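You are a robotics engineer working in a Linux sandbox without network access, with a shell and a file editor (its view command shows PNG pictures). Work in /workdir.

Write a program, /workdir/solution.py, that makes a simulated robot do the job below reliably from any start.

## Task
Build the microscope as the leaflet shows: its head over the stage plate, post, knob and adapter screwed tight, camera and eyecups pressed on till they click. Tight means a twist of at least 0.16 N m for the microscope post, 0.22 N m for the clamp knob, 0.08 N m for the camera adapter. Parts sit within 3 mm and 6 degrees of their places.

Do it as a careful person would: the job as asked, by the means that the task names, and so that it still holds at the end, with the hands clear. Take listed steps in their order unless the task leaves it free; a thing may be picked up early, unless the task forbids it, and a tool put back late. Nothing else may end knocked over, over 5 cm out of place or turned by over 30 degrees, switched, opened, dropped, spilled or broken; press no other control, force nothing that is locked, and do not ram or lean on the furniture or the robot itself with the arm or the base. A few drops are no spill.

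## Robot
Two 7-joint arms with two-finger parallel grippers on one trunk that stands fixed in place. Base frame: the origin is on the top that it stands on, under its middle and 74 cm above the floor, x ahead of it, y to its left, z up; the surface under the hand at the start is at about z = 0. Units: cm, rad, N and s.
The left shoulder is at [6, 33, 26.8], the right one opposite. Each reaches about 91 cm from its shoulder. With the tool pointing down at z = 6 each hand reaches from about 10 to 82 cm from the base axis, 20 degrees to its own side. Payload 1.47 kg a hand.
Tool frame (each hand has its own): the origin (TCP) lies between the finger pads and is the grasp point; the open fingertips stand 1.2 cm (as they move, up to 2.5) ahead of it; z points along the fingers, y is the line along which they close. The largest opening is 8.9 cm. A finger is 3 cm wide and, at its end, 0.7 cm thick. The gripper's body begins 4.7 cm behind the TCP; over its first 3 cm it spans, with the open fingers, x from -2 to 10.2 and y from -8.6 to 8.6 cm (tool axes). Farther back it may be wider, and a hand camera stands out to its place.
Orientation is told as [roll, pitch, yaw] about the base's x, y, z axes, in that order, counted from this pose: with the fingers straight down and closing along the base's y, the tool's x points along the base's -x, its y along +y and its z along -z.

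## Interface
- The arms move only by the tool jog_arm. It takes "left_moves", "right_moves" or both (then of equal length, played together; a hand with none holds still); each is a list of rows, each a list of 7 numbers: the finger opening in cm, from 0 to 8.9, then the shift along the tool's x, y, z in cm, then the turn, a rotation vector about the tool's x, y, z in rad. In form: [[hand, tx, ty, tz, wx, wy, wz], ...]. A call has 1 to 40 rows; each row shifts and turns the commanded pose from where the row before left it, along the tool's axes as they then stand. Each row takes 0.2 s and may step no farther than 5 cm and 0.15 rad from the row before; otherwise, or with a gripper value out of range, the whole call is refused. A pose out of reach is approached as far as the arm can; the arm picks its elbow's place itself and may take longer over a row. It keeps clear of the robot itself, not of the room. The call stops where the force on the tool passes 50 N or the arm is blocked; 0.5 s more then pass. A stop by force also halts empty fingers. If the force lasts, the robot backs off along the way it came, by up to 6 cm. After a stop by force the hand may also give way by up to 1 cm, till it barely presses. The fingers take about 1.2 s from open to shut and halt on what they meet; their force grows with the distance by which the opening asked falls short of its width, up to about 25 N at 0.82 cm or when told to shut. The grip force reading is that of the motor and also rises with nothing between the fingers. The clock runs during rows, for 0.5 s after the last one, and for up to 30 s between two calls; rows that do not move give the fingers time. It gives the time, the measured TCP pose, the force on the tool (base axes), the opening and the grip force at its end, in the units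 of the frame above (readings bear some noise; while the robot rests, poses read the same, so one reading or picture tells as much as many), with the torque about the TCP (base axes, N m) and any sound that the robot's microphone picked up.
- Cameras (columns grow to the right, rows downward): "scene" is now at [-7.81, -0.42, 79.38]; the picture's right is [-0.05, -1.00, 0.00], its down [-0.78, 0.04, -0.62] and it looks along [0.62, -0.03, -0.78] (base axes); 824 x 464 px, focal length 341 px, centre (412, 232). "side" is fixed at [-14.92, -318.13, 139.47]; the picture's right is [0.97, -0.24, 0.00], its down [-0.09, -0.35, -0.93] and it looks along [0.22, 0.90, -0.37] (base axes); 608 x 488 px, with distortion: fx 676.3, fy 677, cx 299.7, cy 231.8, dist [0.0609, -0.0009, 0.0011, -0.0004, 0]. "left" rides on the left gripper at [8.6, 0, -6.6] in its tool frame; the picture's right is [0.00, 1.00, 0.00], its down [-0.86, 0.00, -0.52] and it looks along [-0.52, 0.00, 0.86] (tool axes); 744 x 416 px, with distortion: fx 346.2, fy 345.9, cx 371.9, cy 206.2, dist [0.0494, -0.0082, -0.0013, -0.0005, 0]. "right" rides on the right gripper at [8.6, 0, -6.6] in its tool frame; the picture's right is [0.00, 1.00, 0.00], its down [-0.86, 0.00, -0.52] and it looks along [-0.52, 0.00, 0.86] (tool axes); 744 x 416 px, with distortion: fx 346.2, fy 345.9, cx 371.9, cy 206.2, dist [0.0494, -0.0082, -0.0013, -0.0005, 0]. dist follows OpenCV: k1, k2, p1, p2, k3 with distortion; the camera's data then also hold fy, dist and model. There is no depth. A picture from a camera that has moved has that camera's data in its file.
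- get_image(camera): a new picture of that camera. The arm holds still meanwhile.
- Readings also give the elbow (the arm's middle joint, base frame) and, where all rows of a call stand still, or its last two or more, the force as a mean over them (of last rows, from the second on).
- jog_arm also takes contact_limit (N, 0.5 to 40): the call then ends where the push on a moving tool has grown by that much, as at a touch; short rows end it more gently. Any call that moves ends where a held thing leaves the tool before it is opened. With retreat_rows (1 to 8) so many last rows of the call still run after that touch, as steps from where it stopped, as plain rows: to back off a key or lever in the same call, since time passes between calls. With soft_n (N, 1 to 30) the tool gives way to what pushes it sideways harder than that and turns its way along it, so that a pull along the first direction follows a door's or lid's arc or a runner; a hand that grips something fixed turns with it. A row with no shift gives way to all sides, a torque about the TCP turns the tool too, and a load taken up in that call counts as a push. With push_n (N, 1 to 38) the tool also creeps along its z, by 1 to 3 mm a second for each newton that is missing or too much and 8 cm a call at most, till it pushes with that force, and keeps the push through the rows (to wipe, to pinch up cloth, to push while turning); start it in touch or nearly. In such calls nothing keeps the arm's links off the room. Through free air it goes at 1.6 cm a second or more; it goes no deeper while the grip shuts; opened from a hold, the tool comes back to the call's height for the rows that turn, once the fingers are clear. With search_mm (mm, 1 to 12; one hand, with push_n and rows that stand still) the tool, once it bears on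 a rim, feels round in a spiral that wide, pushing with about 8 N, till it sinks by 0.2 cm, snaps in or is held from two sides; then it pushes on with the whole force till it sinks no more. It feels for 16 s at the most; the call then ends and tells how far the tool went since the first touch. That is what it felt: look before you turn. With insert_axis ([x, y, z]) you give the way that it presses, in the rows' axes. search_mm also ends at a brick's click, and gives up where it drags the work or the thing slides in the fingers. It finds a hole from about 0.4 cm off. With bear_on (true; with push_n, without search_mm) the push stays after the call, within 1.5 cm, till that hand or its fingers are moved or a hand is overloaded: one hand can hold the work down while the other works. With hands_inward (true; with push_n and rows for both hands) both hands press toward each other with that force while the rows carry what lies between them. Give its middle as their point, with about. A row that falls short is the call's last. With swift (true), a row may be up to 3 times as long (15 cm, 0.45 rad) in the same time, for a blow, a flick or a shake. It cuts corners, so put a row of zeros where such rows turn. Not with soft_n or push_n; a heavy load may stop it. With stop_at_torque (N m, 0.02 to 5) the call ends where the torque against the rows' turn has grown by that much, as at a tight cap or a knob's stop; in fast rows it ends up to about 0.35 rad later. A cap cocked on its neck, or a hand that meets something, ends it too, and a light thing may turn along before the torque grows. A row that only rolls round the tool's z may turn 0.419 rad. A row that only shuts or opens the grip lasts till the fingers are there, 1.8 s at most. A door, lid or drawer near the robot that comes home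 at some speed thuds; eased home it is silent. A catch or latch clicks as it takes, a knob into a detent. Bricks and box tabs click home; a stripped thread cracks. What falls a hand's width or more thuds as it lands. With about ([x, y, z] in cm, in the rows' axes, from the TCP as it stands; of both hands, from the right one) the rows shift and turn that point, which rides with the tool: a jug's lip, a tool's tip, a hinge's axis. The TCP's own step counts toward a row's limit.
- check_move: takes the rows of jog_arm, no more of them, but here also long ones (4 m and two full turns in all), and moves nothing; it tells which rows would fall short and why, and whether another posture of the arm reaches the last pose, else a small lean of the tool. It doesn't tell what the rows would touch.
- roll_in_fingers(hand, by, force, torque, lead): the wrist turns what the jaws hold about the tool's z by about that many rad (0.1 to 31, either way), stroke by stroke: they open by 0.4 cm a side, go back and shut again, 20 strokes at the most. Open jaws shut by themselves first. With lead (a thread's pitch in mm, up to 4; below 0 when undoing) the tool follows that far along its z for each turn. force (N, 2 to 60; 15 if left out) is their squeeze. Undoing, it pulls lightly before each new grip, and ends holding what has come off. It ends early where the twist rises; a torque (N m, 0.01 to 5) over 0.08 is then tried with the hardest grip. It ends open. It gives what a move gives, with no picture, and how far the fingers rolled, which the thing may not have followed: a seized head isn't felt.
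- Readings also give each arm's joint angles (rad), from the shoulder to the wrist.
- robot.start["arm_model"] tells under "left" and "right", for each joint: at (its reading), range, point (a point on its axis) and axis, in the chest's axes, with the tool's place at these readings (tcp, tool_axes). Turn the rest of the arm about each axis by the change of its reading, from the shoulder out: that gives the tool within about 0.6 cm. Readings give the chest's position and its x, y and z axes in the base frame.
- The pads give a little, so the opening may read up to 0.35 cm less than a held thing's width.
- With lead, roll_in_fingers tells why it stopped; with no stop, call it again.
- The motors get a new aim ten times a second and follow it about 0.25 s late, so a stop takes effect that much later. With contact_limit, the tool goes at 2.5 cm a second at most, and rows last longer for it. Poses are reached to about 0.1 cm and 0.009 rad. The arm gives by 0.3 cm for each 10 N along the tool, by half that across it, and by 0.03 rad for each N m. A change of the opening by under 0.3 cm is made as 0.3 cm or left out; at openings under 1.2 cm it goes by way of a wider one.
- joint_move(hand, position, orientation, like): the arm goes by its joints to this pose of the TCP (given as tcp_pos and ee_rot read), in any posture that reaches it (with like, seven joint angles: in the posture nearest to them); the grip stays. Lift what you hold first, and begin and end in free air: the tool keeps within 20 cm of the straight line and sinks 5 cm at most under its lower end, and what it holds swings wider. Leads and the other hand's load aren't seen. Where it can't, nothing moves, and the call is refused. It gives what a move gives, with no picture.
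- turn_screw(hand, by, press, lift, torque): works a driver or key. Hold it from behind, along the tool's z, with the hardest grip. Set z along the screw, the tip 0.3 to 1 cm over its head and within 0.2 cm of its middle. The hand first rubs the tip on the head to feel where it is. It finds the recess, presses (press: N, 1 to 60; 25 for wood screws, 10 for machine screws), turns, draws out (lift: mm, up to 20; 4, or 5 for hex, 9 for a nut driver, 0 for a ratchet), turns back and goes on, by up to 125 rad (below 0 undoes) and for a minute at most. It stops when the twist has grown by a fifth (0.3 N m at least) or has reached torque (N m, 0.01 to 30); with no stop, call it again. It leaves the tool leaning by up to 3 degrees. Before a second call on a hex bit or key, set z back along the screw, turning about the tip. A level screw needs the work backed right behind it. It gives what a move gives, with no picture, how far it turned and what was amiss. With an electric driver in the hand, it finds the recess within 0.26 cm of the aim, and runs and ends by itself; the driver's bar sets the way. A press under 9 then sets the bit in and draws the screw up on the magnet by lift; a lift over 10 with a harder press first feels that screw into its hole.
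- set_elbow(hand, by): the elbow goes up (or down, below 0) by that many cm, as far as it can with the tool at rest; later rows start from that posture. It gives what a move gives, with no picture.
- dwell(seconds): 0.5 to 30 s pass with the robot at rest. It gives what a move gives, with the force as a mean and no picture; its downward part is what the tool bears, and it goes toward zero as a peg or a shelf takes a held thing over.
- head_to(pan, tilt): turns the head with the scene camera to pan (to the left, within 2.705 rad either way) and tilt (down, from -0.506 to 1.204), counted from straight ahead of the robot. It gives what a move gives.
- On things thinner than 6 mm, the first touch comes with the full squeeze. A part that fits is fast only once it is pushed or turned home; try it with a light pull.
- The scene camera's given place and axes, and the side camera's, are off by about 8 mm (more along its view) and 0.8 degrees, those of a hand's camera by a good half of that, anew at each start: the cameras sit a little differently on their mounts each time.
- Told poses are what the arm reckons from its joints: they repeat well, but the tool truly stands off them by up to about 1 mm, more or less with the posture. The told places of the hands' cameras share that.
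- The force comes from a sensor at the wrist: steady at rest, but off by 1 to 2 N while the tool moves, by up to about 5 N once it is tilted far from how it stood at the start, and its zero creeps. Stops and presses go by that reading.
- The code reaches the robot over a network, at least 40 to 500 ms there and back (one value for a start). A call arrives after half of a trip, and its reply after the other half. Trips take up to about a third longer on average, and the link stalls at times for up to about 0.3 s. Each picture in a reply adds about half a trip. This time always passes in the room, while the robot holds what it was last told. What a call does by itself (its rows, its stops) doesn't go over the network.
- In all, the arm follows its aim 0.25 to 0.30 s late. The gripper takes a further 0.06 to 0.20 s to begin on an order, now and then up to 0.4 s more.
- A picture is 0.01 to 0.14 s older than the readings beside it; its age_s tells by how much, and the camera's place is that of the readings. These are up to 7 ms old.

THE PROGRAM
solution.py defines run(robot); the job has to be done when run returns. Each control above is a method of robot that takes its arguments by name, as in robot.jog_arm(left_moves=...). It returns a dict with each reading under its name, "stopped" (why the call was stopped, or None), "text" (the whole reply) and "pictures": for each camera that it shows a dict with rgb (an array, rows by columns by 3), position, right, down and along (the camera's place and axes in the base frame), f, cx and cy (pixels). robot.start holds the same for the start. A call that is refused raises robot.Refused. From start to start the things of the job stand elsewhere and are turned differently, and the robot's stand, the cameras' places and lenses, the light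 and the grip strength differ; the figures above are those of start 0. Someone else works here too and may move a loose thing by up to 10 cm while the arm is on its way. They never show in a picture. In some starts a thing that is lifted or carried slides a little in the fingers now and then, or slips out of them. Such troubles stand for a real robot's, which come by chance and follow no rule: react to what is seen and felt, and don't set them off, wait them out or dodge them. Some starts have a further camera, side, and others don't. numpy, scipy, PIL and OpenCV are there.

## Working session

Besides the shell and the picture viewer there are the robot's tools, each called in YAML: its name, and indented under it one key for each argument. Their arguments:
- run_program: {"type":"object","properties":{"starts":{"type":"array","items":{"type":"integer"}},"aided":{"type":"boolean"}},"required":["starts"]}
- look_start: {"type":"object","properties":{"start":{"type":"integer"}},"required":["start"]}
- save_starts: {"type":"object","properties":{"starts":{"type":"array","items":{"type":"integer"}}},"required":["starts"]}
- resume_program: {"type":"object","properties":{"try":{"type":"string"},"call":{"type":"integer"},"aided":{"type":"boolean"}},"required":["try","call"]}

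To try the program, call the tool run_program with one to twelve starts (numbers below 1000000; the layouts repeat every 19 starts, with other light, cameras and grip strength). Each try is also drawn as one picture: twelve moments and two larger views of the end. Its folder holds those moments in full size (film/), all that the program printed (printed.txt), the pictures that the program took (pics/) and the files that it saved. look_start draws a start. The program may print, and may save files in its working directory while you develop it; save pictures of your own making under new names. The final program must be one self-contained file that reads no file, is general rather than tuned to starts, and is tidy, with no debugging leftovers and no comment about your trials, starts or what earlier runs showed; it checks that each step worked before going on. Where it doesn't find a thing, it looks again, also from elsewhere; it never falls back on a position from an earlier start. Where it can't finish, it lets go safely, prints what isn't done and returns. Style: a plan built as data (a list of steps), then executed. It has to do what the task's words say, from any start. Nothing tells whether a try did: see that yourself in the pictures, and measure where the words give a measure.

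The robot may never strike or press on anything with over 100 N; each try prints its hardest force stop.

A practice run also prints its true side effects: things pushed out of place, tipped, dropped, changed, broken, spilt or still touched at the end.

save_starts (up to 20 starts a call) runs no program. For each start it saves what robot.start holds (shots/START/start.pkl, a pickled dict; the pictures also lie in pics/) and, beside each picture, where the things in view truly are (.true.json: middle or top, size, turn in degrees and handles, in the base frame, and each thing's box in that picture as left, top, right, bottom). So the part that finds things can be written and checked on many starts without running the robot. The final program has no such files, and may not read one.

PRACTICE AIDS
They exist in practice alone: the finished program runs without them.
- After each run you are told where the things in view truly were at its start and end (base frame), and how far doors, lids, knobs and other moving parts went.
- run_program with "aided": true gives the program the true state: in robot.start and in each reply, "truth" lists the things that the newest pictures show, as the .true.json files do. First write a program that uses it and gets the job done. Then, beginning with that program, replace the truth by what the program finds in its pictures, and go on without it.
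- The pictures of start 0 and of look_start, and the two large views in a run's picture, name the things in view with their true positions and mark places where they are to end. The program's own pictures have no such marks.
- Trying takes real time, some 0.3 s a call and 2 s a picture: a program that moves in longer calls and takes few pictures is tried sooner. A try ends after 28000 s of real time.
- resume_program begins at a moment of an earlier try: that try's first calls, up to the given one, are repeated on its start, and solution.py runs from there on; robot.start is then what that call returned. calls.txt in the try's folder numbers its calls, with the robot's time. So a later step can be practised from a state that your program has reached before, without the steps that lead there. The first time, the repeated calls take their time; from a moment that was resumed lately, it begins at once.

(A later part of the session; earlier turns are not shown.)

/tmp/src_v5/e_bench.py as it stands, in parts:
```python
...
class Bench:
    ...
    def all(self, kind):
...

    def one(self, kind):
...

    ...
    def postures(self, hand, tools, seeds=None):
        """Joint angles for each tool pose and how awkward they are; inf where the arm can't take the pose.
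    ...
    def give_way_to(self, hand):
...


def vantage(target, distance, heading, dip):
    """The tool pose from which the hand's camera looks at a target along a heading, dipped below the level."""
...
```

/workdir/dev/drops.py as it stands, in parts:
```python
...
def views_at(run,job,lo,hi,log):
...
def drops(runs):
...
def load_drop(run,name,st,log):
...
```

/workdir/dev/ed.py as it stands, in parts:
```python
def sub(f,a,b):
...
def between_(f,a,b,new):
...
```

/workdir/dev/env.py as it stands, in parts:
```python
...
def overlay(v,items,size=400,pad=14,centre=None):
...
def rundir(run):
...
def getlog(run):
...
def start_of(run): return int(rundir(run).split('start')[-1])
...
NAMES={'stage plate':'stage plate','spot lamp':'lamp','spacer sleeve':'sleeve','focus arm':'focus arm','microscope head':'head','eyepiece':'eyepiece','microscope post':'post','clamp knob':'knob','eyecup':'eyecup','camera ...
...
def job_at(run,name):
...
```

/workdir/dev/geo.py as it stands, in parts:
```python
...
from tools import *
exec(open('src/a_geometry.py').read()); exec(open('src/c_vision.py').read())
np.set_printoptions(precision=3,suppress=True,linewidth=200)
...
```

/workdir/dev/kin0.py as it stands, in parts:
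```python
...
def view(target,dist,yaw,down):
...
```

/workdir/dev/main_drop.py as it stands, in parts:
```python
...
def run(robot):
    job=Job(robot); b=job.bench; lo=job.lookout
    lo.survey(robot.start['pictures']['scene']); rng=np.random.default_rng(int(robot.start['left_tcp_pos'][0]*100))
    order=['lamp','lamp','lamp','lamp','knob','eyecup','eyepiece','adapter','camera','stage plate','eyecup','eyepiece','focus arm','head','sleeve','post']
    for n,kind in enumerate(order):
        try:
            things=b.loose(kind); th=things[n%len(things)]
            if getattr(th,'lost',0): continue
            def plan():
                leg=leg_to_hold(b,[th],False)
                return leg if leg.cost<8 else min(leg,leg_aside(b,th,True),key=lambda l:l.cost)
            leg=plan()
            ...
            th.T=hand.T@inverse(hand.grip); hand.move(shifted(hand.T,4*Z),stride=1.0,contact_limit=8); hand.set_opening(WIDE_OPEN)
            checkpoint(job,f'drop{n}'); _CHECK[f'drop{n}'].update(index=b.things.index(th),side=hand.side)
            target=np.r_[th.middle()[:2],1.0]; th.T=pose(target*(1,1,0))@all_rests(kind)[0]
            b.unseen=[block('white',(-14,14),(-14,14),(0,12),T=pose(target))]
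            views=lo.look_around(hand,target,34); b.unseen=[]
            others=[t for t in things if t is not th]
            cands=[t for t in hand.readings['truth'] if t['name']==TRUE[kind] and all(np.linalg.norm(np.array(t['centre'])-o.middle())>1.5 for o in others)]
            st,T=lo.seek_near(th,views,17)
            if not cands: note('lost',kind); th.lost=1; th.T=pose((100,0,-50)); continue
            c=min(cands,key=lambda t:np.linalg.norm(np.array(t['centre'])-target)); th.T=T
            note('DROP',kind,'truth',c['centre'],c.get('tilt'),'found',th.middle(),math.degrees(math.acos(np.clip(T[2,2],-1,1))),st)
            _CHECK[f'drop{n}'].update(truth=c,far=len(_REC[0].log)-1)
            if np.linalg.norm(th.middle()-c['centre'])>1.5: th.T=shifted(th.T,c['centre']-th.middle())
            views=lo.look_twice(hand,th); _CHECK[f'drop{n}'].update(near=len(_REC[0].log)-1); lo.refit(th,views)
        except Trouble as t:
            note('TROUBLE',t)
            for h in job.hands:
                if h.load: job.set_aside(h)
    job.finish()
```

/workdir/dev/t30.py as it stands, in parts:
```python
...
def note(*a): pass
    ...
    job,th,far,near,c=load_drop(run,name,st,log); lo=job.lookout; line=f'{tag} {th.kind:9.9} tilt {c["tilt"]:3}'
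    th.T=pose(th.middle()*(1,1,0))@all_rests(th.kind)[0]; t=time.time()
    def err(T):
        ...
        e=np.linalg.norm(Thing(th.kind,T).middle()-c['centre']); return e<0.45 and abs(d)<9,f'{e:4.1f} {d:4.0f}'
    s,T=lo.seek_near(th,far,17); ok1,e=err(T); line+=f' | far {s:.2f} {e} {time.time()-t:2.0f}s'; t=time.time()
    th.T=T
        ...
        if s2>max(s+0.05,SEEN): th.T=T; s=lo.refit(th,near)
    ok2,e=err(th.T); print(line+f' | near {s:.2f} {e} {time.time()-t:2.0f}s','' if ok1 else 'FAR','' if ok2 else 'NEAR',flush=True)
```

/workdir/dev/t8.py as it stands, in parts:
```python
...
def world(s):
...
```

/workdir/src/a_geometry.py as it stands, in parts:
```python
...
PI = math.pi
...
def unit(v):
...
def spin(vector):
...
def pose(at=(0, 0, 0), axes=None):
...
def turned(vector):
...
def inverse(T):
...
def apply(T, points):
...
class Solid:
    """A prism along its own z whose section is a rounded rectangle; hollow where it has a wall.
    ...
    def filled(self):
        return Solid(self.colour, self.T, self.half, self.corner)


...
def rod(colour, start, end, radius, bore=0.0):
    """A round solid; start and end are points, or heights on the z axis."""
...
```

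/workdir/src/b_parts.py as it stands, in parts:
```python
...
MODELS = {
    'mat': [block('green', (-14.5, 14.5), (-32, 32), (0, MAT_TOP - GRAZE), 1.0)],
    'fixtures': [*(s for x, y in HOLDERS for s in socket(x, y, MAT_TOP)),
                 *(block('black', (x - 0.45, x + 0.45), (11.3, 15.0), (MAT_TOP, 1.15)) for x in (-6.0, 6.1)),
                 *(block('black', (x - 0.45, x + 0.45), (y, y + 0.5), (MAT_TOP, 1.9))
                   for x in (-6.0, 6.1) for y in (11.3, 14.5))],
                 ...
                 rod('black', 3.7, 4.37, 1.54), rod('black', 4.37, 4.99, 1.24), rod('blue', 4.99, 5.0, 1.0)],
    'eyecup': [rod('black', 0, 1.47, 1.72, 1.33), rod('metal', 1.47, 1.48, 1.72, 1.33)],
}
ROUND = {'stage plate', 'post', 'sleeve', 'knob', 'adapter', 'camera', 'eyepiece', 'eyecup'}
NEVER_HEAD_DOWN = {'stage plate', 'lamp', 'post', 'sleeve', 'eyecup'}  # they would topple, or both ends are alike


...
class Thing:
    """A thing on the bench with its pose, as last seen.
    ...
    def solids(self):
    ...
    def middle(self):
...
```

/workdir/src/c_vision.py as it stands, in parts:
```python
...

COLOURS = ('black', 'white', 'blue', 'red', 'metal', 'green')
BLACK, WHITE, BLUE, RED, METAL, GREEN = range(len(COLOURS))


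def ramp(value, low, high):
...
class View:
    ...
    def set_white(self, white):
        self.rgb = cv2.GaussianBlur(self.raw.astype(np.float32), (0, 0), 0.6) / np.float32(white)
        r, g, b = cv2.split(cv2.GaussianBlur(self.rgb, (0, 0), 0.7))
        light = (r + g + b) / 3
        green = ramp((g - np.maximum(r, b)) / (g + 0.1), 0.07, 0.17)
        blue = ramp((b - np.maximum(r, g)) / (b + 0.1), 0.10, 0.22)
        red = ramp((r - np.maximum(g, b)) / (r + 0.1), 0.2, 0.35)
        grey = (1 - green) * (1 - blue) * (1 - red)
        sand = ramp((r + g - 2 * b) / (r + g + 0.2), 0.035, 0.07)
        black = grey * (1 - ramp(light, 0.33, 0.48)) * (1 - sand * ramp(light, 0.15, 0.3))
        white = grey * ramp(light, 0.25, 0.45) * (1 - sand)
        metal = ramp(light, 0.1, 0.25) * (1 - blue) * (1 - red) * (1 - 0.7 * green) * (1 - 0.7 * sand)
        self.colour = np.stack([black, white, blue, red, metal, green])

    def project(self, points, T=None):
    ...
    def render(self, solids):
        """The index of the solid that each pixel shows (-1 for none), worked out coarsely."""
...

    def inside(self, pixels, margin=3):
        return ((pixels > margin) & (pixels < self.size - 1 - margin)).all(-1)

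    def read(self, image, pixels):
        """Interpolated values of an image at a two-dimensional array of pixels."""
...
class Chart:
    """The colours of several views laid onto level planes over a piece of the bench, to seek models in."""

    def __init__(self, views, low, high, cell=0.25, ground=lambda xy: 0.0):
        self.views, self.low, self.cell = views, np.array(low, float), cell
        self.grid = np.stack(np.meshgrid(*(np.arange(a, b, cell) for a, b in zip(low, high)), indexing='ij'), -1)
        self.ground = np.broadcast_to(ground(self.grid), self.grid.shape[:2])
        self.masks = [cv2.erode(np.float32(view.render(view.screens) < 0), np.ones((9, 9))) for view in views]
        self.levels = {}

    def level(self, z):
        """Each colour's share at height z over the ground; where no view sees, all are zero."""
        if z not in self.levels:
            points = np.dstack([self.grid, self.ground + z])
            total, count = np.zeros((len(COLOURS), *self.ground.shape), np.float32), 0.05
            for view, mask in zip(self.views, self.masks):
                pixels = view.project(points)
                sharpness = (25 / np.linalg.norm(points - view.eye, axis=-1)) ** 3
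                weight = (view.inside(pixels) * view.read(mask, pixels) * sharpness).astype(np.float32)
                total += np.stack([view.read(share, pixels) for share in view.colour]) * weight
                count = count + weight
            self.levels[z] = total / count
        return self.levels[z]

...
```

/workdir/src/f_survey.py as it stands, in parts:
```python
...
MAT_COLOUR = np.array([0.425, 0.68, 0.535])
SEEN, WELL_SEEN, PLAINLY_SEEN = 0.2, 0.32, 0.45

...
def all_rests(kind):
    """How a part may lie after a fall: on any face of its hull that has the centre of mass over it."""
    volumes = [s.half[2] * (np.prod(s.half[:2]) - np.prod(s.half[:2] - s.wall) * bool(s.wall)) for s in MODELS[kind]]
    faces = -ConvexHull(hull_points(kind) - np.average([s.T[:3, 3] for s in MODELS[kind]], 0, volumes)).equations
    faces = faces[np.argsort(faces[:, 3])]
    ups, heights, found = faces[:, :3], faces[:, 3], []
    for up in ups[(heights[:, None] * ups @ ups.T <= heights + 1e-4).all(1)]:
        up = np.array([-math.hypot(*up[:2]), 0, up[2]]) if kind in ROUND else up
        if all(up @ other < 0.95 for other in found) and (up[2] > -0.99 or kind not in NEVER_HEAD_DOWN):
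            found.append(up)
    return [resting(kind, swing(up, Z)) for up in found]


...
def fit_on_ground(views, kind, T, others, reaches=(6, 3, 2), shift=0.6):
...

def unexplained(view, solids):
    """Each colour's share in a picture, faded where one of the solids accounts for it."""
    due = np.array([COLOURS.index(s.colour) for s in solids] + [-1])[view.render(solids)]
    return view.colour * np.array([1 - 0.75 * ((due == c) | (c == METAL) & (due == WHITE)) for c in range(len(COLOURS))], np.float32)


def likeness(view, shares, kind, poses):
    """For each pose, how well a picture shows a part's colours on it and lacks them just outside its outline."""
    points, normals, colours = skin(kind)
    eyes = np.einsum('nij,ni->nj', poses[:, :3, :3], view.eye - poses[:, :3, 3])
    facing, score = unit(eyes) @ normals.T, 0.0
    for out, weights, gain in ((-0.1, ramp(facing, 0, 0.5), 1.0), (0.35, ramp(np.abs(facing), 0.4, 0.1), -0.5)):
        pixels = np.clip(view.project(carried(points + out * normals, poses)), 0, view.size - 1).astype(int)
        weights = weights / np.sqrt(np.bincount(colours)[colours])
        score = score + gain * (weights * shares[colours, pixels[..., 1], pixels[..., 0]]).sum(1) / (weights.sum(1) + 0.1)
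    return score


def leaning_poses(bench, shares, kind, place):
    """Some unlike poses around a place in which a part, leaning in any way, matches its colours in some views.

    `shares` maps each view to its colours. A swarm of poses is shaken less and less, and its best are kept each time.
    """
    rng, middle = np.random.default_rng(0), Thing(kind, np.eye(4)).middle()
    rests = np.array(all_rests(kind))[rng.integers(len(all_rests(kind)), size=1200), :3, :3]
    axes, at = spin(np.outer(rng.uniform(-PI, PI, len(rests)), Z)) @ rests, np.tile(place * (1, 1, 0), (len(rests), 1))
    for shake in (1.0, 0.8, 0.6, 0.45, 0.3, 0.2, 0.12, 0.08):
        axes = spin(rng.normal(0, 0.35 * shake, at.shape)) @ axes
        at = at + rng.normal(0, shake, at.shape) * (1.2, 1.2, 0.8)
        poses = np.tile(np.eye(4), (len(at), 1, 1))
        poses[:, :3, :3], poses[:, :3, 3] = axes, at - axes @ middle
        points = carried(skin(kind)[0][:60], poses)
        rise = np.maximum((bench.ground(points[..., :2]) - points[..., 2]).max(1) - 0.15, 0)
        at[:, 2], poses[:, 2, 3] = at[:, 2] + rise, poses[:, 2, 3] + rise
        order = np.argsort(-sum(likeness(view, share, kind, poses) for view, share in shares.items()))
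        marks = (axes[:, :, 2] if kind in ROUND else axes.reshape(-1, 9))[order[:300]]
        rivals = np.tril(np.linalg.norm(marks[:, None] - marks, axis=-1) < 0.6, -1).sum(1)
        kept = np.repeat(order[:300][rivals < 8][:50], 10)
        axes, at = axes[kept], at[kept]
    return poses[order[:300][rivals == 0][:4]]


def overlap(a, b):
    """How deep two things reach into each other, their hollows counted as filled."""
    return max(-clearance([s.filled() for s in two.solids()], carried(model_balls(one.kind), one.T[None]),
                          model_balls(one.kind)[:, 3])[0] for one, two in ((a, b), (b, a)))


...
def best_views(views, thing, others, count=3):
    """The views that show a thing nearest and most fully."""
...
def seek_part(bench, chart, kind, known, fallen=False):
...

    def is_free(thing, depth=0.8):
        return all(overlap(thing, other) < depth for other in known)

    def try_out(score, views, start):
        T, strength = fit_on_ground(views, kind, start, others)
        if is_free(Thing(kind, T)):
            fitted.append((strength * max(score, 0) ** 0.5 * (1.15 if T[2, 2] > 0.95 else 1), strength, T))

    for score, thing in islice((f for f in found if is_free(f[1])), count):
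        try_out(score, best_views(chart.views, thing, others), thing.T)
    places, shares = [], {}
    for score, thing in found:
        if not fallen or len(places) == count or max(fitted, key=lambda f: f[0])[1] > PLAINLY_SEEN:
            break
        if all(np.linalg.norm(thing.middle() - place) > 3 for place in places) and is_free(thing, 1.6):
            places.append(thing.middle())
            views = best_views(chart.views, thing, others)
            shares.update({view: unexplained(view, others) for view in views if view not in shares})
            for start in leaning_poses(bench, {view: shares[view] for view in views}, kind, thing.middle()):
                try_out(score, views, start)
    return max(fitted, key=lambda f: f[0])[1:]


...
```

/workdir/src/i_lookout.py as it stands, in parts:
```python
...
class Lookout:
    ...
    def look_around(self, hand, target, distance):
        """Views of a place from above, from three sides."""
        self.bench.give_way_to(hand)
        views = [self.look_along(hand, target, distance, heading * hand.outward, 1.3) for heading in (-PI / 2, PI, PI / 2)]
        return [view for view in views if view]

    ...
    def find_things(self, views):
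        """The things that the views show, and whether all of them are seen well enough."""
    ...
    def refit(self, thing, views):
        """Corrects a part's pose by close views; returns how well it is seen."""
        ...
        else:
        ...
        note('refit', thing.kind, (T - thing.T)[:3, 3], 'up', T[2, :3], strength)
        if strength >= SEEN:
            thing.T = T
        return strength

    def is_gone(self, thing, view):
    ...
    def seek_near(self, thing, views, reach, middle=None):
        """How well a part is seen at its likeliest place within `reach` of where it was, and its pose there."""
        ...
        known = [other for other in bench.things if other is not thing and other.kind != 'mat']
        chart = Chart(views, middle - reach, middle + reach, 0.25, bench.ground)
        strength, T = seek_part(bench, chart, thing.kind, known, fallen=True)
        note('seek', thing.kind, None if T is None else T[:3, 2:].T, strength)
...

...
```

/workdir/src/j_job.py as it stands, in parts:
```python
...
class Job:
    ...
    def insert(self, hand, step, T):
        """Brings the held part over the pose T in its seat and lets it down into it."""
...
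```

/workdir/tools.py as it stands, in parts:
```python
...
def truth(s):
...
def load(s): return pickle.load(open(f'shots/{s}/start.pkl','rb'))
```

```bash
cd /workdir && cat > dev/t31.py <<'E'
from drops import *
ims=[]
for run,name,st,log in drops(sys.argv[1].split(',')):
    tag=f'{run[-2:]}.{name[4:]}'
    if tag not in sys.argv[2].split(','): continue
    job,th,far,near,c=load_drop(run,name,st,log); b=job.bench; C=np.array(c['centre']); kind=th.kind
    known=[o for o in b.things if o is not th and o.kind!='mat']; others=[s for t in known for s in t.solids()]
    print(tag,kind,C,c['tilt'],'held at',th.middle())
    for views in (far,near):
        th.T=pose(C)@pose(-Thing(kind,np.eye(4)).middle()); V=best_views(views,th,others); sh={v:unexplained(v,others) for v in V}
        P=leaning_poses(b,sh,kind,C+(0.8,-0.5,0)); res=[]
        for T in P:
            T2,s=fit_on_ground(V,kind,T,others); res.append((s,T2))
            print('   like %.2f err %.1f tilt %3.0f -> s %.2f like %.2f err %.1f tilt %3.0f overlap %.1f'%(sum(likeness(v,x,kind,T[None])[0] for v,x in sh.items())/len(V),np.linalg.norm(Thing(kind,T).middle()-C),np.degrees(np.arccos(T[2,2])),s,sum(likeness(v,x,kind,T2[None])[0] for v,x in sh.items())/len(V),np.linalg.norm(Thing(kind,T2).middle()-C),np.degrees(np.arccos(T2[2,2])),max(overlap(Thing(kind,T2),o) for o in known)))
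        T=max(res,key=lambda r:r[0])[1]
        for v in V[:2]:
            im=overlay(v,[(MODELS[kind],T)],240); o=np.zeros((240,240,3),np.uint8); o[:im.shape[0],:im.shape[1]]=im[:240,:240]; ims.append(o)
ims+=[ims[0]*0]*(-len(ims)%4)
Image.fromarray(np.vstack([np.hstack(ims[i:i+4]) for i in range(0,len(ims),4)])).save('pics/m1.png')
E
python3 dev/t31.py 28_53,28_54 53.7,53.13,54.5,54.6,54.3 
```

```text
53.7 adapter [52.9 13.1  4.5] 52 held at [51.26 15.39 15.06]
   like 0.74 err 1.7 tilt  57 -> s 0.20 like 0.72 err 1.7 tilt  59 overlap 1.5
   like 0.70 err 1.9 tilt 130 -> s 0.26 like 0.68 err 1.9 tilt 131 overlap 1.5
   like 0.66 err 1.3 tilt  92 -> s 0.41 like 0.53 err 1.0 tilt  91 overlap 1.6
   like 0.65 err 1.7 tilt 135 -> s 0.28 like 0.63 err 1.6 tilt 134 overlap 1.5
   like 0.70 err 1.0 tilt 148 -> s 0.29 like 0.69 err 0.9 tilt 147 overlap 1.2
   like 0.66 err 2.4 tilt 103 -> s 0.15 like 0.63 err 2.5 tilt 101 overlap 1.3
   like 0.66 err 2.3 tilt 157 -> s 0.21 like 0.64 err 2.4 tilt 155 overlap 1.6
   like 0.66 err 1.7 tilt 105 -> s 0.20 like 0.62 err 1.6 tilt 105 overlap 1.8
53.13 head [45.  -9.1  4.7] 50 held at [ 45.16 -12.39  13.81]
   like 0.49 err 0.5 tilt  41 -> s 0.62 like 0.42 err 0.1 tilt  50 overlap 1.2
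   like 0.49 err 3.2 tilt  74 -> s 0.08 like 0.45 err 3.1 tilt  73 overlap 0.9
   like 0.47 err 1.9 tilt  45 -> s 0.11 like 0.36 err 1.8 tilt  41 overlap 1.2
   like 0.46 err 2.1 tilt 152 -> s 0.07 like 0.44 err 2.1 tilt 151 overlap 1.3
   like 0.49 err 1.0 tilt  53 -> s 0.35 like 0.44 err 0.3 tilt  51 overlap 1.3
   like 0.46 err 2.0 tilt 133 -> s 0.05 like 0.41 err 2.1 tilt 135 overlap 1.1
   like 0.45 err 2.7 tilt 112 -> s 0.05 like 0.45 err 2.9 tilt 112 overlap 1.3
   like 0.45 err 1.3 tilt  36 -> s 0.08 like 0.39 err 1.4 tilt  37 overlap 1.3
54.3 lamp [55.4  9.4  2.3] 93 held at [57.29 10.26 12.94]
   like 0.64 err 1.3 tilt 122 -> s 0.43 like 0.61 err 1.2 tilt 118 overlap 0.5
   like 0.61 err 0.6 tilt  92 -> s 0.62 like 0.66 err 0.3 tilt  95 overlap -0.1
   like 0.59 err 0.4 tilt  77 -> s 0.56 like 0.67 err 0.2 tilt  87 overlap 0.0
   like 0.55 err 0.9 tilt  97 -> s 0.23 like 0.54 err 0.8 tilt  94 overlap 0.1
   like 0.61 err 0.9 tilt  99 -> s 0.42 like 0.61 err 0.9 tilt  96 overlap -0.4
   like 0.58 err 0.4 tilt  77 -> s 0.21 like 0.54 err 0.4 tilt  79 overlap -0.1
   like 0.56 err 3.2 tilt  66 -> s 0.28 like 0.56 err 3.1 tilt  66 overlap 0.1
   like 0.54 err 1.2 tilt 106 -> s 0.14 like 0.53 err 1.1 tilt 107 overlap -0.1
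54.5 eyecup [58.8 11.2  2.6] 122 held at [60.13 13.43 14.21]
   like 0.70 err 0.3 tilt  91 -> s 0.17 like 0.67 err 0.4 tilt  89 overlap -0.4
   like 0.61 err 1.0 tilt 119 -> s 0.20 like 0.59 err 0.9 tilt 118 overlap 0.3
   like 0.60 err 1.2 tilt 120 -> s 0.15 like 0.55 err 1.3 tilt 120 overlap 0.2
   like 0.59 err 0.8 tilt  97 -> s 0.16 like 0.56 err 0.7 tilt  97 overlap 0.3
   like 0.68 err 0.3 tilt 102 -> s 0.14 like 0.65 err 0.3 tilt 106 overlap -0.1
   like 0.56 err 0.5 tilt 117 -> s 0.12 like 0.54 err 0.3 tilt 117 overlap 0.6
   like 0.55 err 0.4 tilt 127 -> s 0.10 like 0.53 err 0.3 tilt 129 overlap 0.4
   like 0.52 err 0.9 tilt  51 -> s 0.10 like 0.49 err 1.0 tilt  51 overlap 0.2
54.6 eyepiece [48.8 11.5  3.3] 101 held at [48.66  9.31 17.98]
   like 0.64 err 0.2 tilt 102 -> s 0.57 like 0.61 err 0.1 tilt 103 overlap 0.1
   like 0.52 err 1.0 tilt 166 -> s 0.11 like 0.50 err 0.9 tilt 165 overlap -0.0
   like 0.52 err 1.1 tilt 154 -> s 0.14 like 0.50 err 1.0 tilt 153 overlap 0.8
   like 0.50 err 0.8 tilt 112 -> s 0.09 like 0.43 err 1.1 tilt 109 overlap 0.0
   like 0.64 err 0.2 tilt 102 -> s 0.57 like 0.60 err 0.1 tilt 102 overlap 0.1
   like 0.52 err 0.7 tilt 135 -> s 0.10 like 0.50 err 0.8 tilt 138 overlap 0.0
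   like 0.51 err 1.3 tilt 125 -> s 0.11 like 0.46 err 1.2 tilt 126 overlap 0.0
   like 0.45 err 1.2 tilt 146 -> s 0.09 like 0.42 err 1.2 tilt 150 overlap 0.1
```

View /workdir/pics/m1.png

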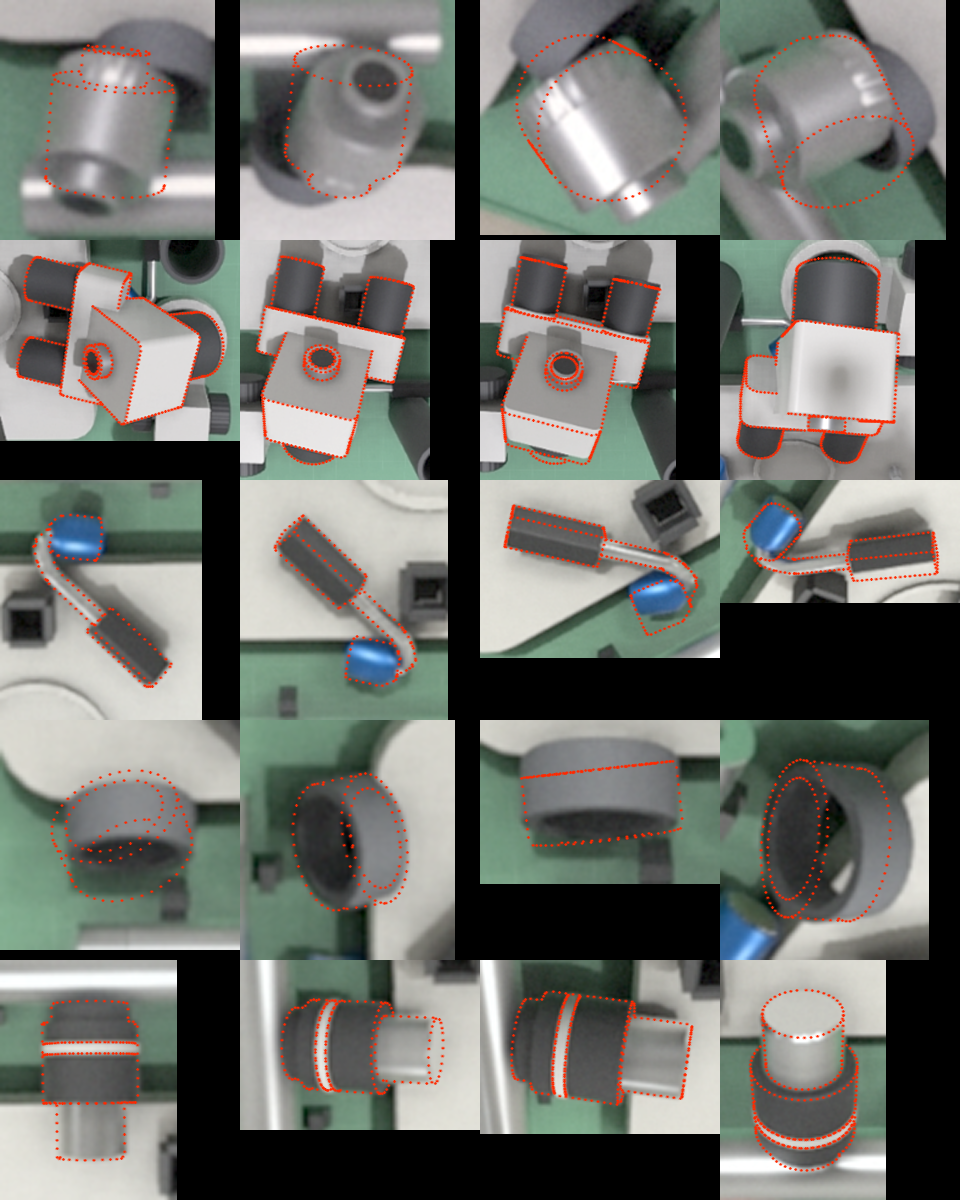

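```bash
cd /workdir && cat > /tmp/e1.py <<'E'
exec(open('dev/ed.py').read())
between_('f_survey.py','def unexplained','def likeness','')
sub('c_vision.py','''    def inside(self, pixels''','''    def unexplained(self, solids):
        """Each colour's share, faded where one of the solids accounts for it."""
        due = np.array([COLOURS.index(s.colour) for s in solids] + [-1])[self.render(solids)]
        return self.colour * np.float32([1 - 0.75 * np.isin(due, (c, *TAKEN_FOR.get(c, ()))) for c in range(len(COLOURS))])

    def inside(self, pixels''')
sub('c_vision.py',"""'metal', 'green')
BLACK, WHITE, BLUE, RED, METAL, GREEN = range(len(COLOURS))
""","""'metal', 'slate', 'green')
BLACK, WHITE, BLUE, RED, METAL, SLATE, GREEN = range(len(COLOURS))
TAKEN_FOR = {METAL: (WHITE, SLATE), WHITE: (METAL,), SLATE: (BLACK, METAL), BLACK: (SLATE,)}  # what may pass for a colour
""")
sub('c_vision.py',"""        self.colour = np.stack([black, white, blue, red, metal, green])""","""        slate = grey * (1 - ramp(light, 0.5, 0.68)) * (1 - sand * ramp(light, 0.15, 0.3))
        self.colour = np.stack([black, white, blue, red, metal, slate, green])""")
sub('c_vision.py','''to seek models in."""

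    def __init__(self, views, low, high, cell=0.25, ground=lambda xy: 0.0):
        self.views, self.low, self.cell = views, np.array(low, float), cell
''','''to seek models in.

    The colours of the solids that are `known` are faded.
    """

    def __init__(self, views, low, high, cell=0.25, ground=lambda xy: 0.0, known=()):
        self.views, self.cell, self.colours = views, cell, {view: view.unexplained(known) for view in views}
''')
sub('c_vision.py',"for share in view.colour]) * weight","for share in self.colours[view]]) * weight")
sub('b_parts.py',"[rod('black', 0, 1.47, 1.72, 1.33), rod('metal', 1.47, 1.48, 1.72, 1.33)]","[rod('slate', 0, 1.48, 1.72, 1.33)]")
sub('a_geometry.py',"""        return Solid(self.colour, self.T, self.half, self.corner)
""","""        \"\"\"The solid without its hollow, unless that is wide enough for a part to lie in.\"\"\"
        return Solid(self.colour, self.T, self.half, self.corner) if self.half[0] < 2.5 else self
""")
sub('f_survey.py',"their hollows counted as filled","narrow hollows counted as filled")
sub('i_lookout.py',"""        chart = Chart(views, middle - reach, middle + reach, 0.25, bench.ground)
""","""        chart = Chart(views, middle - reach, middle + reach, 0.25, bench.ground, bench.solids([thing]))
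""")
between_('f_survey.py',"    places, shares = [], {}","    return max(fitted, key=lambda f: f[0])[1:]",'''    places = []
    for score, thing in found:
        if not fallen or len(places) == 4 or max(fitted, key=lambda f: f[0])[1] > PLAINLY_SEEN:
            break
        if all(np.linalg.norm(thing.middle() - place) > 3 for place in places) and is_free(thing, 2.0):
            places.append(thing.middle())
            views = best_views(chart.views, thing, others)
            for start in leaning_poses(bench, {view: chart.colours[view] for view in views}, kind, thing.middle()):
                try_out(score, views, start, (8, 6, 4, 3, 2))
''')
sub('f_survey.py',"""    def try_out(score, views, start):
        T, strength = fit_on_ground(views, kind, start, others)
""","""    def try_out(score, views, start, reaches=(6, 3, 2)):
        T, strength = fit_on_ground(views, kind, start, others, reaches)
""")
sub('f_survey.py',"0.2, 0.32, 0.45","0.2, 0.32, 0.52")
sub('dev/t30.py',"    th.T=pose(th.middle()","    for i,(old,new) in FIX.get(run,{}).items():\n        o=job.bench.things[i]\n        if old is None: FIX[run][i]=(o.T.copy(),new); old=o.T\n        if np.allclose(o.T,old) and o is not th: o.T=new\n    th.T=pose(th.middle()")
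sub('dev/t30.py',"ims=[]\n","FIX={}\n")
sub('dev/t30.py',"    ok2,e=err(th.T);","    if err(th.T)[0]: FIX.setdefault(run,{})[st['index']]=(None,th.T)\n    ok2,e=err(th.T);")
sub('dev/t31.py',"unexplained(v,others)","v.unexplained(job.bench.solids([th]))")
E
python3 /tmp/e1.py; grep -n "self.low\|\.low" src/*.py; export OMP_NUM_THREADS=1; python3 dev/t30.py 28_53 > /tmp/a.txt 2>&1 & python3 dev/t30.py 28_54 > /tmp/b.txt 2>&1; wait; cat /tmp/a.txt /tmp/b.txt | grep 'FAR\|NEAR\|eyecup\|Error'
```

```text
src/j_job.py:177:            if self.lower(hand, step, goal):
53.5 eyecup    tilt  90 | far 0.34  1.0  -16  3s | near 0.38  0.1    1  2s FAR 
53.7 adapter   tilt  52 | far 0.14  2.3   40  3s | near 0.31  1.3   27  2s FAR NEAR
53.10 eyecup    tilt   0 | far 0.50  0.1    1  3s | near 0.47  0.1    1  3s  
53.15 post      tilt 102 | far 0.21 28.3   12  4s | near 0.31  0.2   13  3s FAR NEAR
54.1 lamp      tilt  88 | far 0.00 48.3  -88  1s | near 0.55  0.2   -0  1s FAR 
54.5 eyecup    tilt 122 | far 0.48  0.2   -1  3s | near 0.50  0.1   -1  2s  
54.8 camera    tilt  90 | far 0.07 25.0  -43  3s | near 0.55  0.2    1  1s FAR 
54.10 eyecup    tilt   0 | far 0.50  0.2    1  3s | near 0.53  0.1    1  0s  
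54.11 eyepiece  tilt  59 | far 0.39  1.9   57  5s | near 0.35  2.0   59  4s FAR NEAR
54.15 post      tilt 104 | far 0.26  2.0  -19  3s | near 0.28  0.2  -21  3s FAR NEAR
```

```bash
cd /workdir && python3 dev/t31.py 28_53,28_54 53.15,54.15,54.1 | grep -v 'err [3-9]'; python3 dev/n.py 28_54 77 91 | cut -c1-160
```

```text
53.15 post [36.5  1.   3.9] 102 held at [39.56  6.27 14.2 ]
   like 0.45 err 2.1 tilt  55 -> s 0.21 like 0.44 err 2.0 tilt  55 overlap -0.7
   like 0.48 err 1.3 tilt 121 -> s 0.27 like 0.48 err 1.4 tilt 122 overlap -0.6
   like 0.43 err 2.4 tilt  76 -> s 0.15 like 0.40 err 2.3 tilt  76 overlap 0.9
54.1 lamp [62.7  9.2  1.5] 88 held at [64.35 12.03 18.37]
[77] take lamp 2.15 2.50 0.00
[86] load lamp [-0.03 0.02 -0.04] [ 0. 0.03 -0.01] sight -0.07 0.57
[88] HEARD thud
[90] == drop1 t 172.70
[90] seek lamp [[-0.04 1. 0.03] / [46.34 -8.7 2.91]] 0.00
[90] DROP lamp truth [62.7, 9.2, 1.5] 88 found [47.45 -4.9 3.08] 88.17 0.00Traceback (most recent call last):
  File "/workdir/dev/t31.py", line 14, in <module>
    print('   like %.2f err %.1f tilt %3.0f -> s %.2f like %.2f err %.1f tilt %3.0f overlap %.1f'%(sum(likeness(v,x,kind,T[None])[0] for v,x in sh.items())/len(V),np.linalg.norm(Thing(kind,T).middle()-C),np.degrees(np.arccos(T[2,2])),s,sum(likeness(v,x,kind,T2[None])[0] for v,x in sh.items())/len(V),np.linalg.norm(Thing(kind,T2).middle()-C),np.degrees(np.arccos(T2[2,2])),max(overlap(Thing(kind,T2),o) for o in known)))
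                                                                                                   ~~~~~~~~~~~~~~~~~~~~~~~~~~~~~~~~~~~~~~~~~~~~~~~~~~~~~~~~^~~~~~~
ZeroDivisionError: division by zero
```

View /workdir/pics/m1.png

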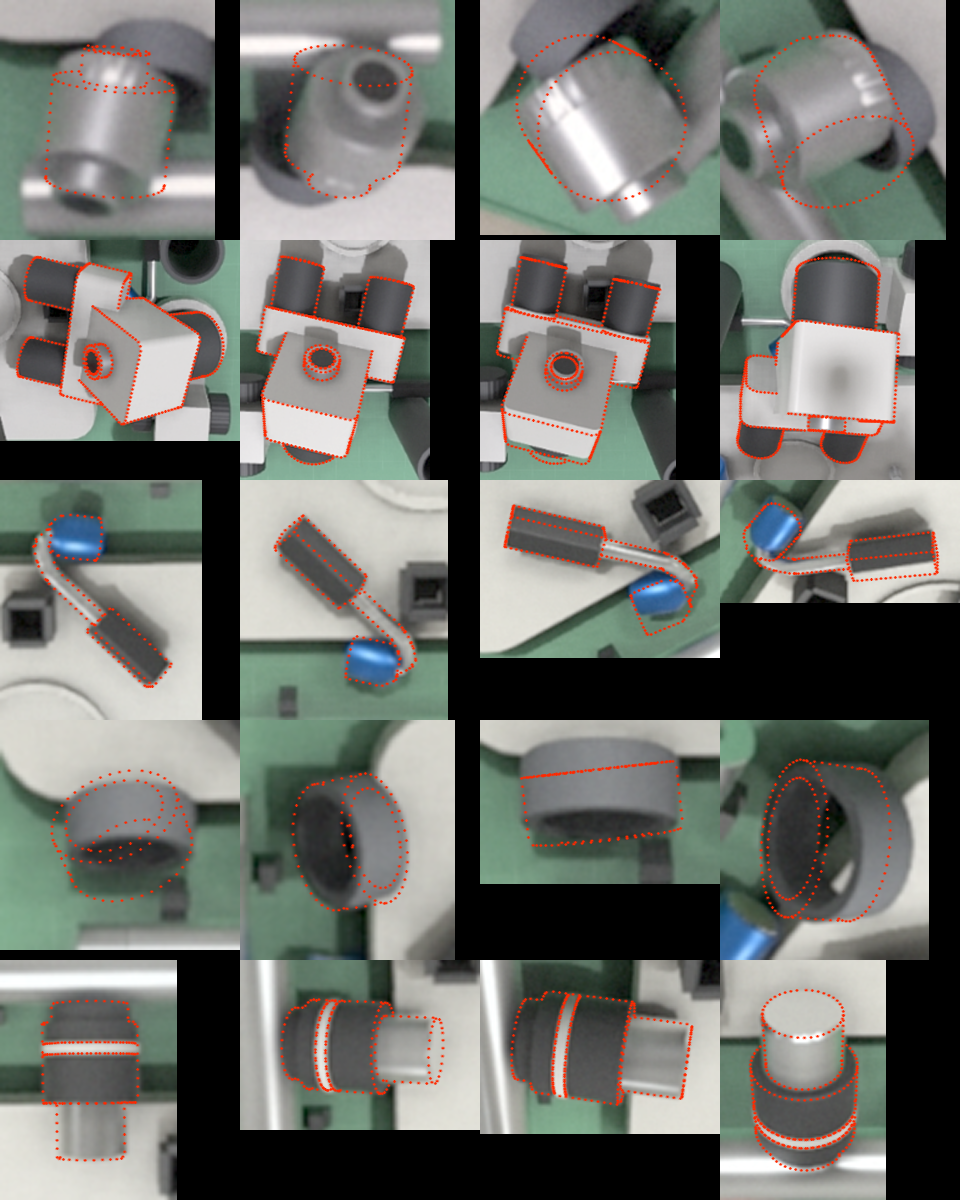

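```bash
cd /workdir && cat > /tmp/e1.py <<'E'
exec(open('dev/ed.py').read())
sub('f_survey.py',"""        order = np.argsort(-sum(likeness(view, share, kind, poses) for view, share in shares.items()))
""","""        order = np.argsort(0.035 * at[:, 2] - np.mean([likeness(view, share, kind, poses) for view, share in shares.items()], 0))
""")
sub('f_survey.py',"and its best are kept each time.","and those that match best and lie lowest are kept each time.")
sub('i_lookout.py',"""        \"\"\"Views of a place from above, from three sides.\"\"\"
        self.bench.give_way_to(hand)
""","""        \"\"\"Views of a place from above, from three sides; a far place is viewed from as near as the arm gets.\"\"\"
        self.bench.give_way_to(hand)
        out = (target - hand.arm.points[1]) * (1, 1, 0)
        target = target - unit(out) * max(np.linalg.norm(out) - 60, 0)
""")
E
python3 /tmp/e1.py; python3 dev/t31.py 28_53,28_54 53.15,54.15; cat > /tmp/t.py <<'E'
import sys; sys.path.insert(0,'/workdir/dev')
from env import *
from t8 import world
b=world(14); print(b.one('base').T[:3,3], [ (i,world(i).one('base').T[:2,3].round()) for i in range(0,19,3) if i!=12])
for h in b.hands:
  for D in (34,42):
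    for r in (50,54,58,62):
        sh=h.arm.points[1]*(1,1,0); t=sh+r*unit((1,-0.45*h.outward,0))+Z; out=[]
        for heading in (-PI/2,PI,PI/2):
            tools=np.array([vantage(t,D,heading*h.outward+turn,1.3-rise) for turn in (0,.3,-.3,.6,-.6) for rise in (0,.1,.2)])
            out.append(int(np.isfinite(b.postures(h,tools)[1]).sum()))
        print(h.side,D,r,out,end='; ')
E
python3 /tmp/t.py
```

```text
53.15 post [36.5  1.   3.9] 102 held at [39.56  6.27 14.2 ]
   like 0.42 err 0.3 tilt  77 -> s 0.51 like 0.42 err 0.2 tilt  78 overlap -0.1
   like 0.38 err 3.5 tilt 103 -> s 0.19 like 0.37 err 3.6 tilt 105 overlap 0.1
   like 0.28 err 5.8 tilt  91 -> s 0.15 like 0.26 err 5.8 tilt  92 overlap -0.1
   like 0.26 err 2.0 tilt  92 -> s 0.10 like 0.25 err 2.2 tilt  94 overlap 0.1
   like 0.43 err 3.2 tilt  83 -> s 0.17 like 0.41 err 3.2 tilt  86 overlap 1.9
   like 0.46 err 0.8 tilt 117 -> s 0.32 like 0.41 err 0.7 tilt 115 overlap -0.2
   like 0.38 err 2.4 tilt  98 -> s 0.16 like 0.36 err 2.4 tilt  97 overlap 1.1
   like 0.30 err 4.2 tilt 105 -> s 0.10 like 0.30 err 4.2 tilt 103 overlap -1.2
54.15 post [49.2 20.2  3.7] 104 held at [49.37 20.94  7.64]
   like 0.75 err 0.7 tilt 100 -> s 0.45 like 0.74 err 0.3 tilt 105 overlap 1.2
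   like 0.72 err 0.8 tilt  79 -> s 0.31 like 0.71 err 0.8 tilt  74 overlap 0.2
   like 0.36 err 6.2 tilt  93 -> s 0.07 like 0.36 err 6.3 tilt  94 overlap 1.5
   like 0.33 err 4.2 tilt  89 -> s 0.03 like 0.33 err 4.1 tilt  90 overlap 1.4
   like 0.69 err 0.4 tilt 105 -> s 0.47 like 0.70 err 0.2 tilt 104 overlap 1.1
   like 0.67 err 0.7 tilt  77 -> s 0.32 like 0.67 err 0.8 tilt  75 overlap 0.2
   like 0.49 err 3.6 tilt 128 -> s 0.11 like 0.48 err 3.6 tilt 130 overlap -0.6
   like 0.29 err 2.1 tilt  90 -> s 0.05 like 0.29 err 2.0 tilt  90 overlap 0.4
[51.68  1.92  0.71] [(0, array([51., -8.])), (3, array([52.,  2.])), (6, array([51.,  2.])), (9, array([46.,  2.])), (15, array([47.,  2.])), (18, array([51., -8.]))]
left 34 50 [15, 15, 15]; left 34 54 [15, 15, 15]; left 34 58 [15, 15, 15]; left 34 62 [15, 15, 15]; left 42 50 [15, 15, 15]; left 42 54 [15, 15, 15]; left 42 58 [15, 12, 14]; left 42 62 [15, 10, 12]; right 34 50 [15, 15, 15]; right 34 54 [15, 15, 15]; right 34 58 [15, 15, 15]; right 34 62 [15, 15, 15]; right 42 50 [15, 15, 15]; right 42 54 [15, 15, 15]; right 42 58 [15, 12, 14]; right 42 62 [15, 10, 12]; 
```

View /workdir/pics/m1.png

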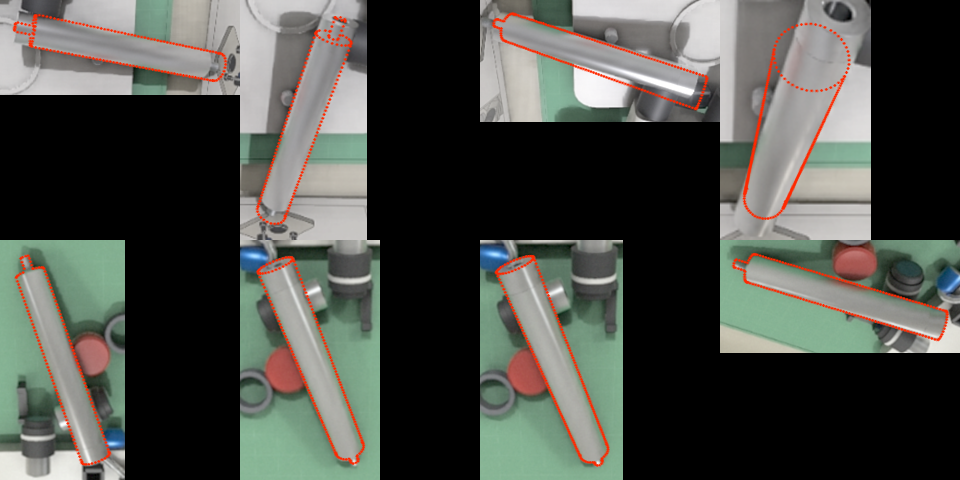

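```bash
cd /workdir && cat > /tmp/e1.py <<'E'
exec(open('dev/ed.py').read())
sub('b_parts.py',"NEVER_HEAD_DOWN = {'stage plate', 'lamp', 'post', 'sleeve', 'eyecup'}  # they would topple, or both ends are alike\n","ENDS_ALIKE = {'stage plate', 'sleeve', 'eyecup'}\n")
sub('f_survey.py',"kind not in NEVER_HEAD_DOWN","kind not in (*ENDS_ALIKE, 'lamp', 'post')")
sub('dev/t28.py',"in NEVER_HEAD_DOWN","in (*ENDS_ALIKE,'lamp','post')")
sub('f_survey.py','''def overlap(a, b):''','''def shows_hole(view, T):
    """Whether a view shows the dark hole of a knob at pose T."""
    rings = apply(T, [[spin(Z * k * PI / 4) @ X * radius for k in range(8)] for radius in (0.15, 1.0)])
    middle, face = view.read(view.rgb, view.project(rings))[..., 0].mean(1)
    return unit(view.eye - T[:3, 3]) @ T[:3, 2] < -0.3 and middle < 0.55 * face


def right_end_up(thing, views, others):
    """A part's pose, or that pose turned end for end if the part is round and the views show it so."""
    kind, body = thing.kind, max(MODELS[thing.kind], key=lambda s: s.half.prod()).T
    flipped = thing.T @ body @ turned(X * PI) @ inverse(body)
    if kind == 'knob' and any(shows_hole(view, T) for view in views for T in (thing.T, flipped)):
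        return flipped if any(shows_hole(view, flipped) for view in views) else thing.T
    if kind in (*ENDS_ALIKE, 'knob'):
        return flipped if thing.T[2, 2] < 0 else thing.T
    if kind not in ROUND or thing.T[2, 2] > 0.95:
        return thing.T
    fits = [fit_on_ground(views, kind, T, others, (8, 4, 2)) for T in (thing.T, flipped)]
    return max(fits, key=lambda f: f[1] * sum(likeness(view, view.colour, kind, f[0][None])[0] for view in views))[0]


def overlap(a, b):''')
sub('i_lookout.py',"""            if strength >= SEEN:
                return views
            self.find_again""","""            if strength >= SEEN:
                thing.T = right_end_up(thing, views, self.bench.solids([thing]))
                return views
            self.find_again""")
sub('dev/t30.py',"    if err(th.T)[0]: FIX","    th.T=right_end_up(th,near,job.bench.solids([th]))\n    if th.kind=='knob': line+=' knob up %.1f'%th.T[2,2]\n    if err(th.T)[0]: FIX")
sub('dev/t30.py',"s,T=lo.seek_near(th,far,17);","s,T=lo.seek_near(th,far or near,17);")
sub('dev/main_drop.py',"lo.refit(th,views)\n","""s=lo.refit(th,views)
            if s<PLAINLY_SEEN:
                s2,T=lo.seek_near(th,views,13)
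                if s2>max(s+0.05,SEEN): th.T=T; s=lo.refit(th,views)
            th.T=right_end_up(th,views,b.solids([th])); note('NEAR',kind,th.middle(),math.degrees(math.acos(np.clip(th.T[2,2],-1,1))),s)
""")
sub('dev/main_drop.py',"order=['lamp','lamp','lamp','lamp','knob','eyecup','eyepiece','adapter','camera','stage plate','eyecup','eyepiece','focus arm','head','sleeve','post']","order=['lamp','lamp','lamp','lamp','post','post','sleeve','focus arm','knob','head','adapter','camera','eyepiece','eyecup','eyepiece','eyecup','knob','adapter','eyecup']")
sub('dev/main_drop.py',"if not cands:","if not cands or min(t['centre'][2] for t in cands)<-1:")
E
python3 /tmp/e1.py; export OMP_NUM_THREADS=1; python3 dev/t30.py 28_53 > /tmp/a.txt 2>&1 & python3 dev/t30.py 28_54 > /tmp/b.txt 2>&1; wait; cat /tmp/a.txt /tmp/b.txt | grep 'FAR\|NEAR\|knob\|Error'; cat dev/t6.py | head -40; ls -t dev/t*.py | head -0; grep -l "find_things\|SURVEYS" dev/*.py
```

```text
53.4 knob      tilt 180 | far 0.69  0.1   -1  1s knob up -1.0 | near 0.67  0.1   -2  0s  
53.7 adapter   tilt  52 | far 0.11 18.0   22  4s | near 0.20  0.8   54  3s FAR NEAR
53.15 post      tilt 102 | far 0.16 22.3   -4  3s | near 0.54  1.8   -0  3s FAR NEAR
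54.4 knob      tilt   0 | far 0.65  0.2    2  1s knob up 1.0 | near 0.67  0.2    2  0s  
54.8 camera    tilt  90 | far 0.06 14.8  -18  4s | near 0.54  0.2    1  1s FAR 
54.11 eyepiece  tilt  59 | far 0.29  1.2   37  5s | near 0.29  1.8   52  4s FAR NEAR
54.15 post      tilt 104 | far 0.26  2.0  -19  4s | near 0.28  0.2  -21  3s FAR NEAR
from env import *
import time
for run in SURVEYS:
    hands,views,base,tr=survey_data(run); t0=time.time(); V=views['left']+views['right']
    mat=shifted(pose(base[:3,3],spin(Z*yaw_of(base))),-Z*MAT_TOP)
    ch=Chart(V,(5,-48),(mat[0,3]-23,45),0.6)
    out=[]
    for sc,T in ch.seek(MODELS['leaflet'],np.arange(-0.35,0.36,0.035),3,3):
        T2,st=fit(V,MODELS['leaflet'],T,freedom_on_ground('leaflet',T,3,0.01,0.001,0.1),(),(20,10,5,2))
        out.append((round(float(sc),2),round(st,2),T[:2,3],T2[:2,3],round(np.degrees(yaw_of(T2)))+90))
    print(run,[(t['centre'][:2],t['yaw']) for t in tr if 'leaf' in t['name']],out[:2])
    if run=='7_22': break
dev/env.py
dev/t21.py
dev/t4.py
dev/t5.py
dev/t6.py
dev/t8.py
dev/v12.py
dev/v4.py
dev/v5.py
```

```bash
cd /workdir && cat > /tmp/e1.py <<'E'
exec(open('dev/ed.py').read())
sub('f_survey.py',"""    def is_free(thing, depth=0.8):
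        return all(overlap(thing, other) < depth for other in known)
""","""    def is_free(thing, depth=0.8, among=known):
        return all(overlap(thing, other) < depth for other in among)
""")
sub('f_survey.py',"""        if is_free(Thing(kind, T)):
""","""        if is_free(Thing(kind, T), among=[o for o in known if o.built or o.kind == kind or strength < WELL_SEEN]):
""")
E
python3 /tmp/e1.py; cat > dev/t32.py <<'E'
# regression of the survey on logged runs:  t32.py run,run..
from drops import *
import env
N=[]
def note(*a): N.append(a)
env.note=note
for run in sys.argv[1].split(','):
    log=getlog(run); job=job_at(run,'stage plate'); b=job.bench; end=pickle.load(open(rundir(run)+'/check.pkl','rb'))['stage plate']['call']
    views=views_at(run,job,0,end,log); b.things=b.things[:2]; N.clear(); things,sure=job.lookout.find_things(views)
    tr=truth(start_of(run)%19); out=[]
    for th,n in zip(things[2:],[n for n in N if n[0]=='found']):
        e=min(np.linalg.norm(th.middle()-t['centre']) for t in tr if NAMES.get(t['name'])==th.kind)
        if e>0.4 or n[3]<0.33 or th.kind=='eyecup': out.append(f'{th.kind} e{e:.1f} s{n[3]:.2f}')
    print(run,sure,out,flush=True)
E
export OMP_NUM_THREADS=1; python3 dev/t32.py 25_38,25_39,21_40,21_41,26_42,26_43,26_44,26_45 > /tmp/a.txt 2>&1 & python3 dev/t32.py 26_46,27_47,27_48,27_49,27_50,27_51,27_52 > /tmp/b.txt 2>&1; wait; cat /tmp/a.txt /tmp/b.txt; grep -h 'found eyecup' runs/02[67]_*/notes.txt | awk '{printf "%s ",$NF}'
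```

```text
25_38 True ['eyecup e0.1 s0.49', 'eyecup e0.1 s0.44']
25_39 True ['post e0.3 s0.28', 'eyecup e0.2 s0.37', 'eyecup e0.4 s0.36']
21_40 True ['eyepiece e0.1 s0.33', 'eyepiece e0.1 s0.33', 'lamp e41.7 s0.26', 'eyecup e0.1 s0.49', 'eyecup e0.1 s0.40']
21_41 True ['lamp e0.4 s0.34', 'eyecup e0.1 s0.45', 'eyecup e0.1 s0.42']
26_42 True ['eyecup e0.1 s0.42', 'eyecup e0.2 s0.42']
26_43 True ['eyepiece e0.1 s0.25', 'eyecup e0.1 s0.44', 'eyecup e0.1 s0.37']
26_44 True ['eyepiece e0.3 s0.33', 'eyecup e0.1 s0.49', 'eyecup e0.1 s0.35']
26_45 True ['eyecup e0.3 s0.45', 'eyecup e0.1 s0.41']
26_46 True ['sleeve e0.2 s0.23', 'eyepiece e0.1 s0.31', 'eyecup e0.1 s0.40', 'eyecup e0.1 s0.37']
27_47 True ['eyepiece e0.1 s0.33', 'eyecup e0.1 s0.62', 'eyecup e0.1 s0.47']
27_48 True ['lamp e0.5 s0.43', 'eyecup e0.1 s0.49', 'eyecup e0.2 s0.44']
27_49 True ['knob e0.5 s0.54', 'eyepiece e0.1 s0.32', 'adapter e0.9 s0.26', 'lamp e0.4 s0.40', 'eyecup e0.1 s0.52', 'eyecup e0.1 s0.44']
27_50 True ['lamp e0.5 s0.62', 'eyecup e0.1 s0.52', 'eyecup e0.1 s0.46']
27_51 True ['eyecup e0.1 s0.57', 'eyecup e0.1 s0.47']
27_52 True ['eyecup e0.1 s0.50', 'eyecup e0.0 s0.44']
0.47 0.39 0.38 0.33 0.45 0.35 0.41 0.38 0.38 0.36 0.45 0.41 0.45 0.38 0.42 0.42 0.56 0.50 0.54 0.51 0.47 0.37 
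```

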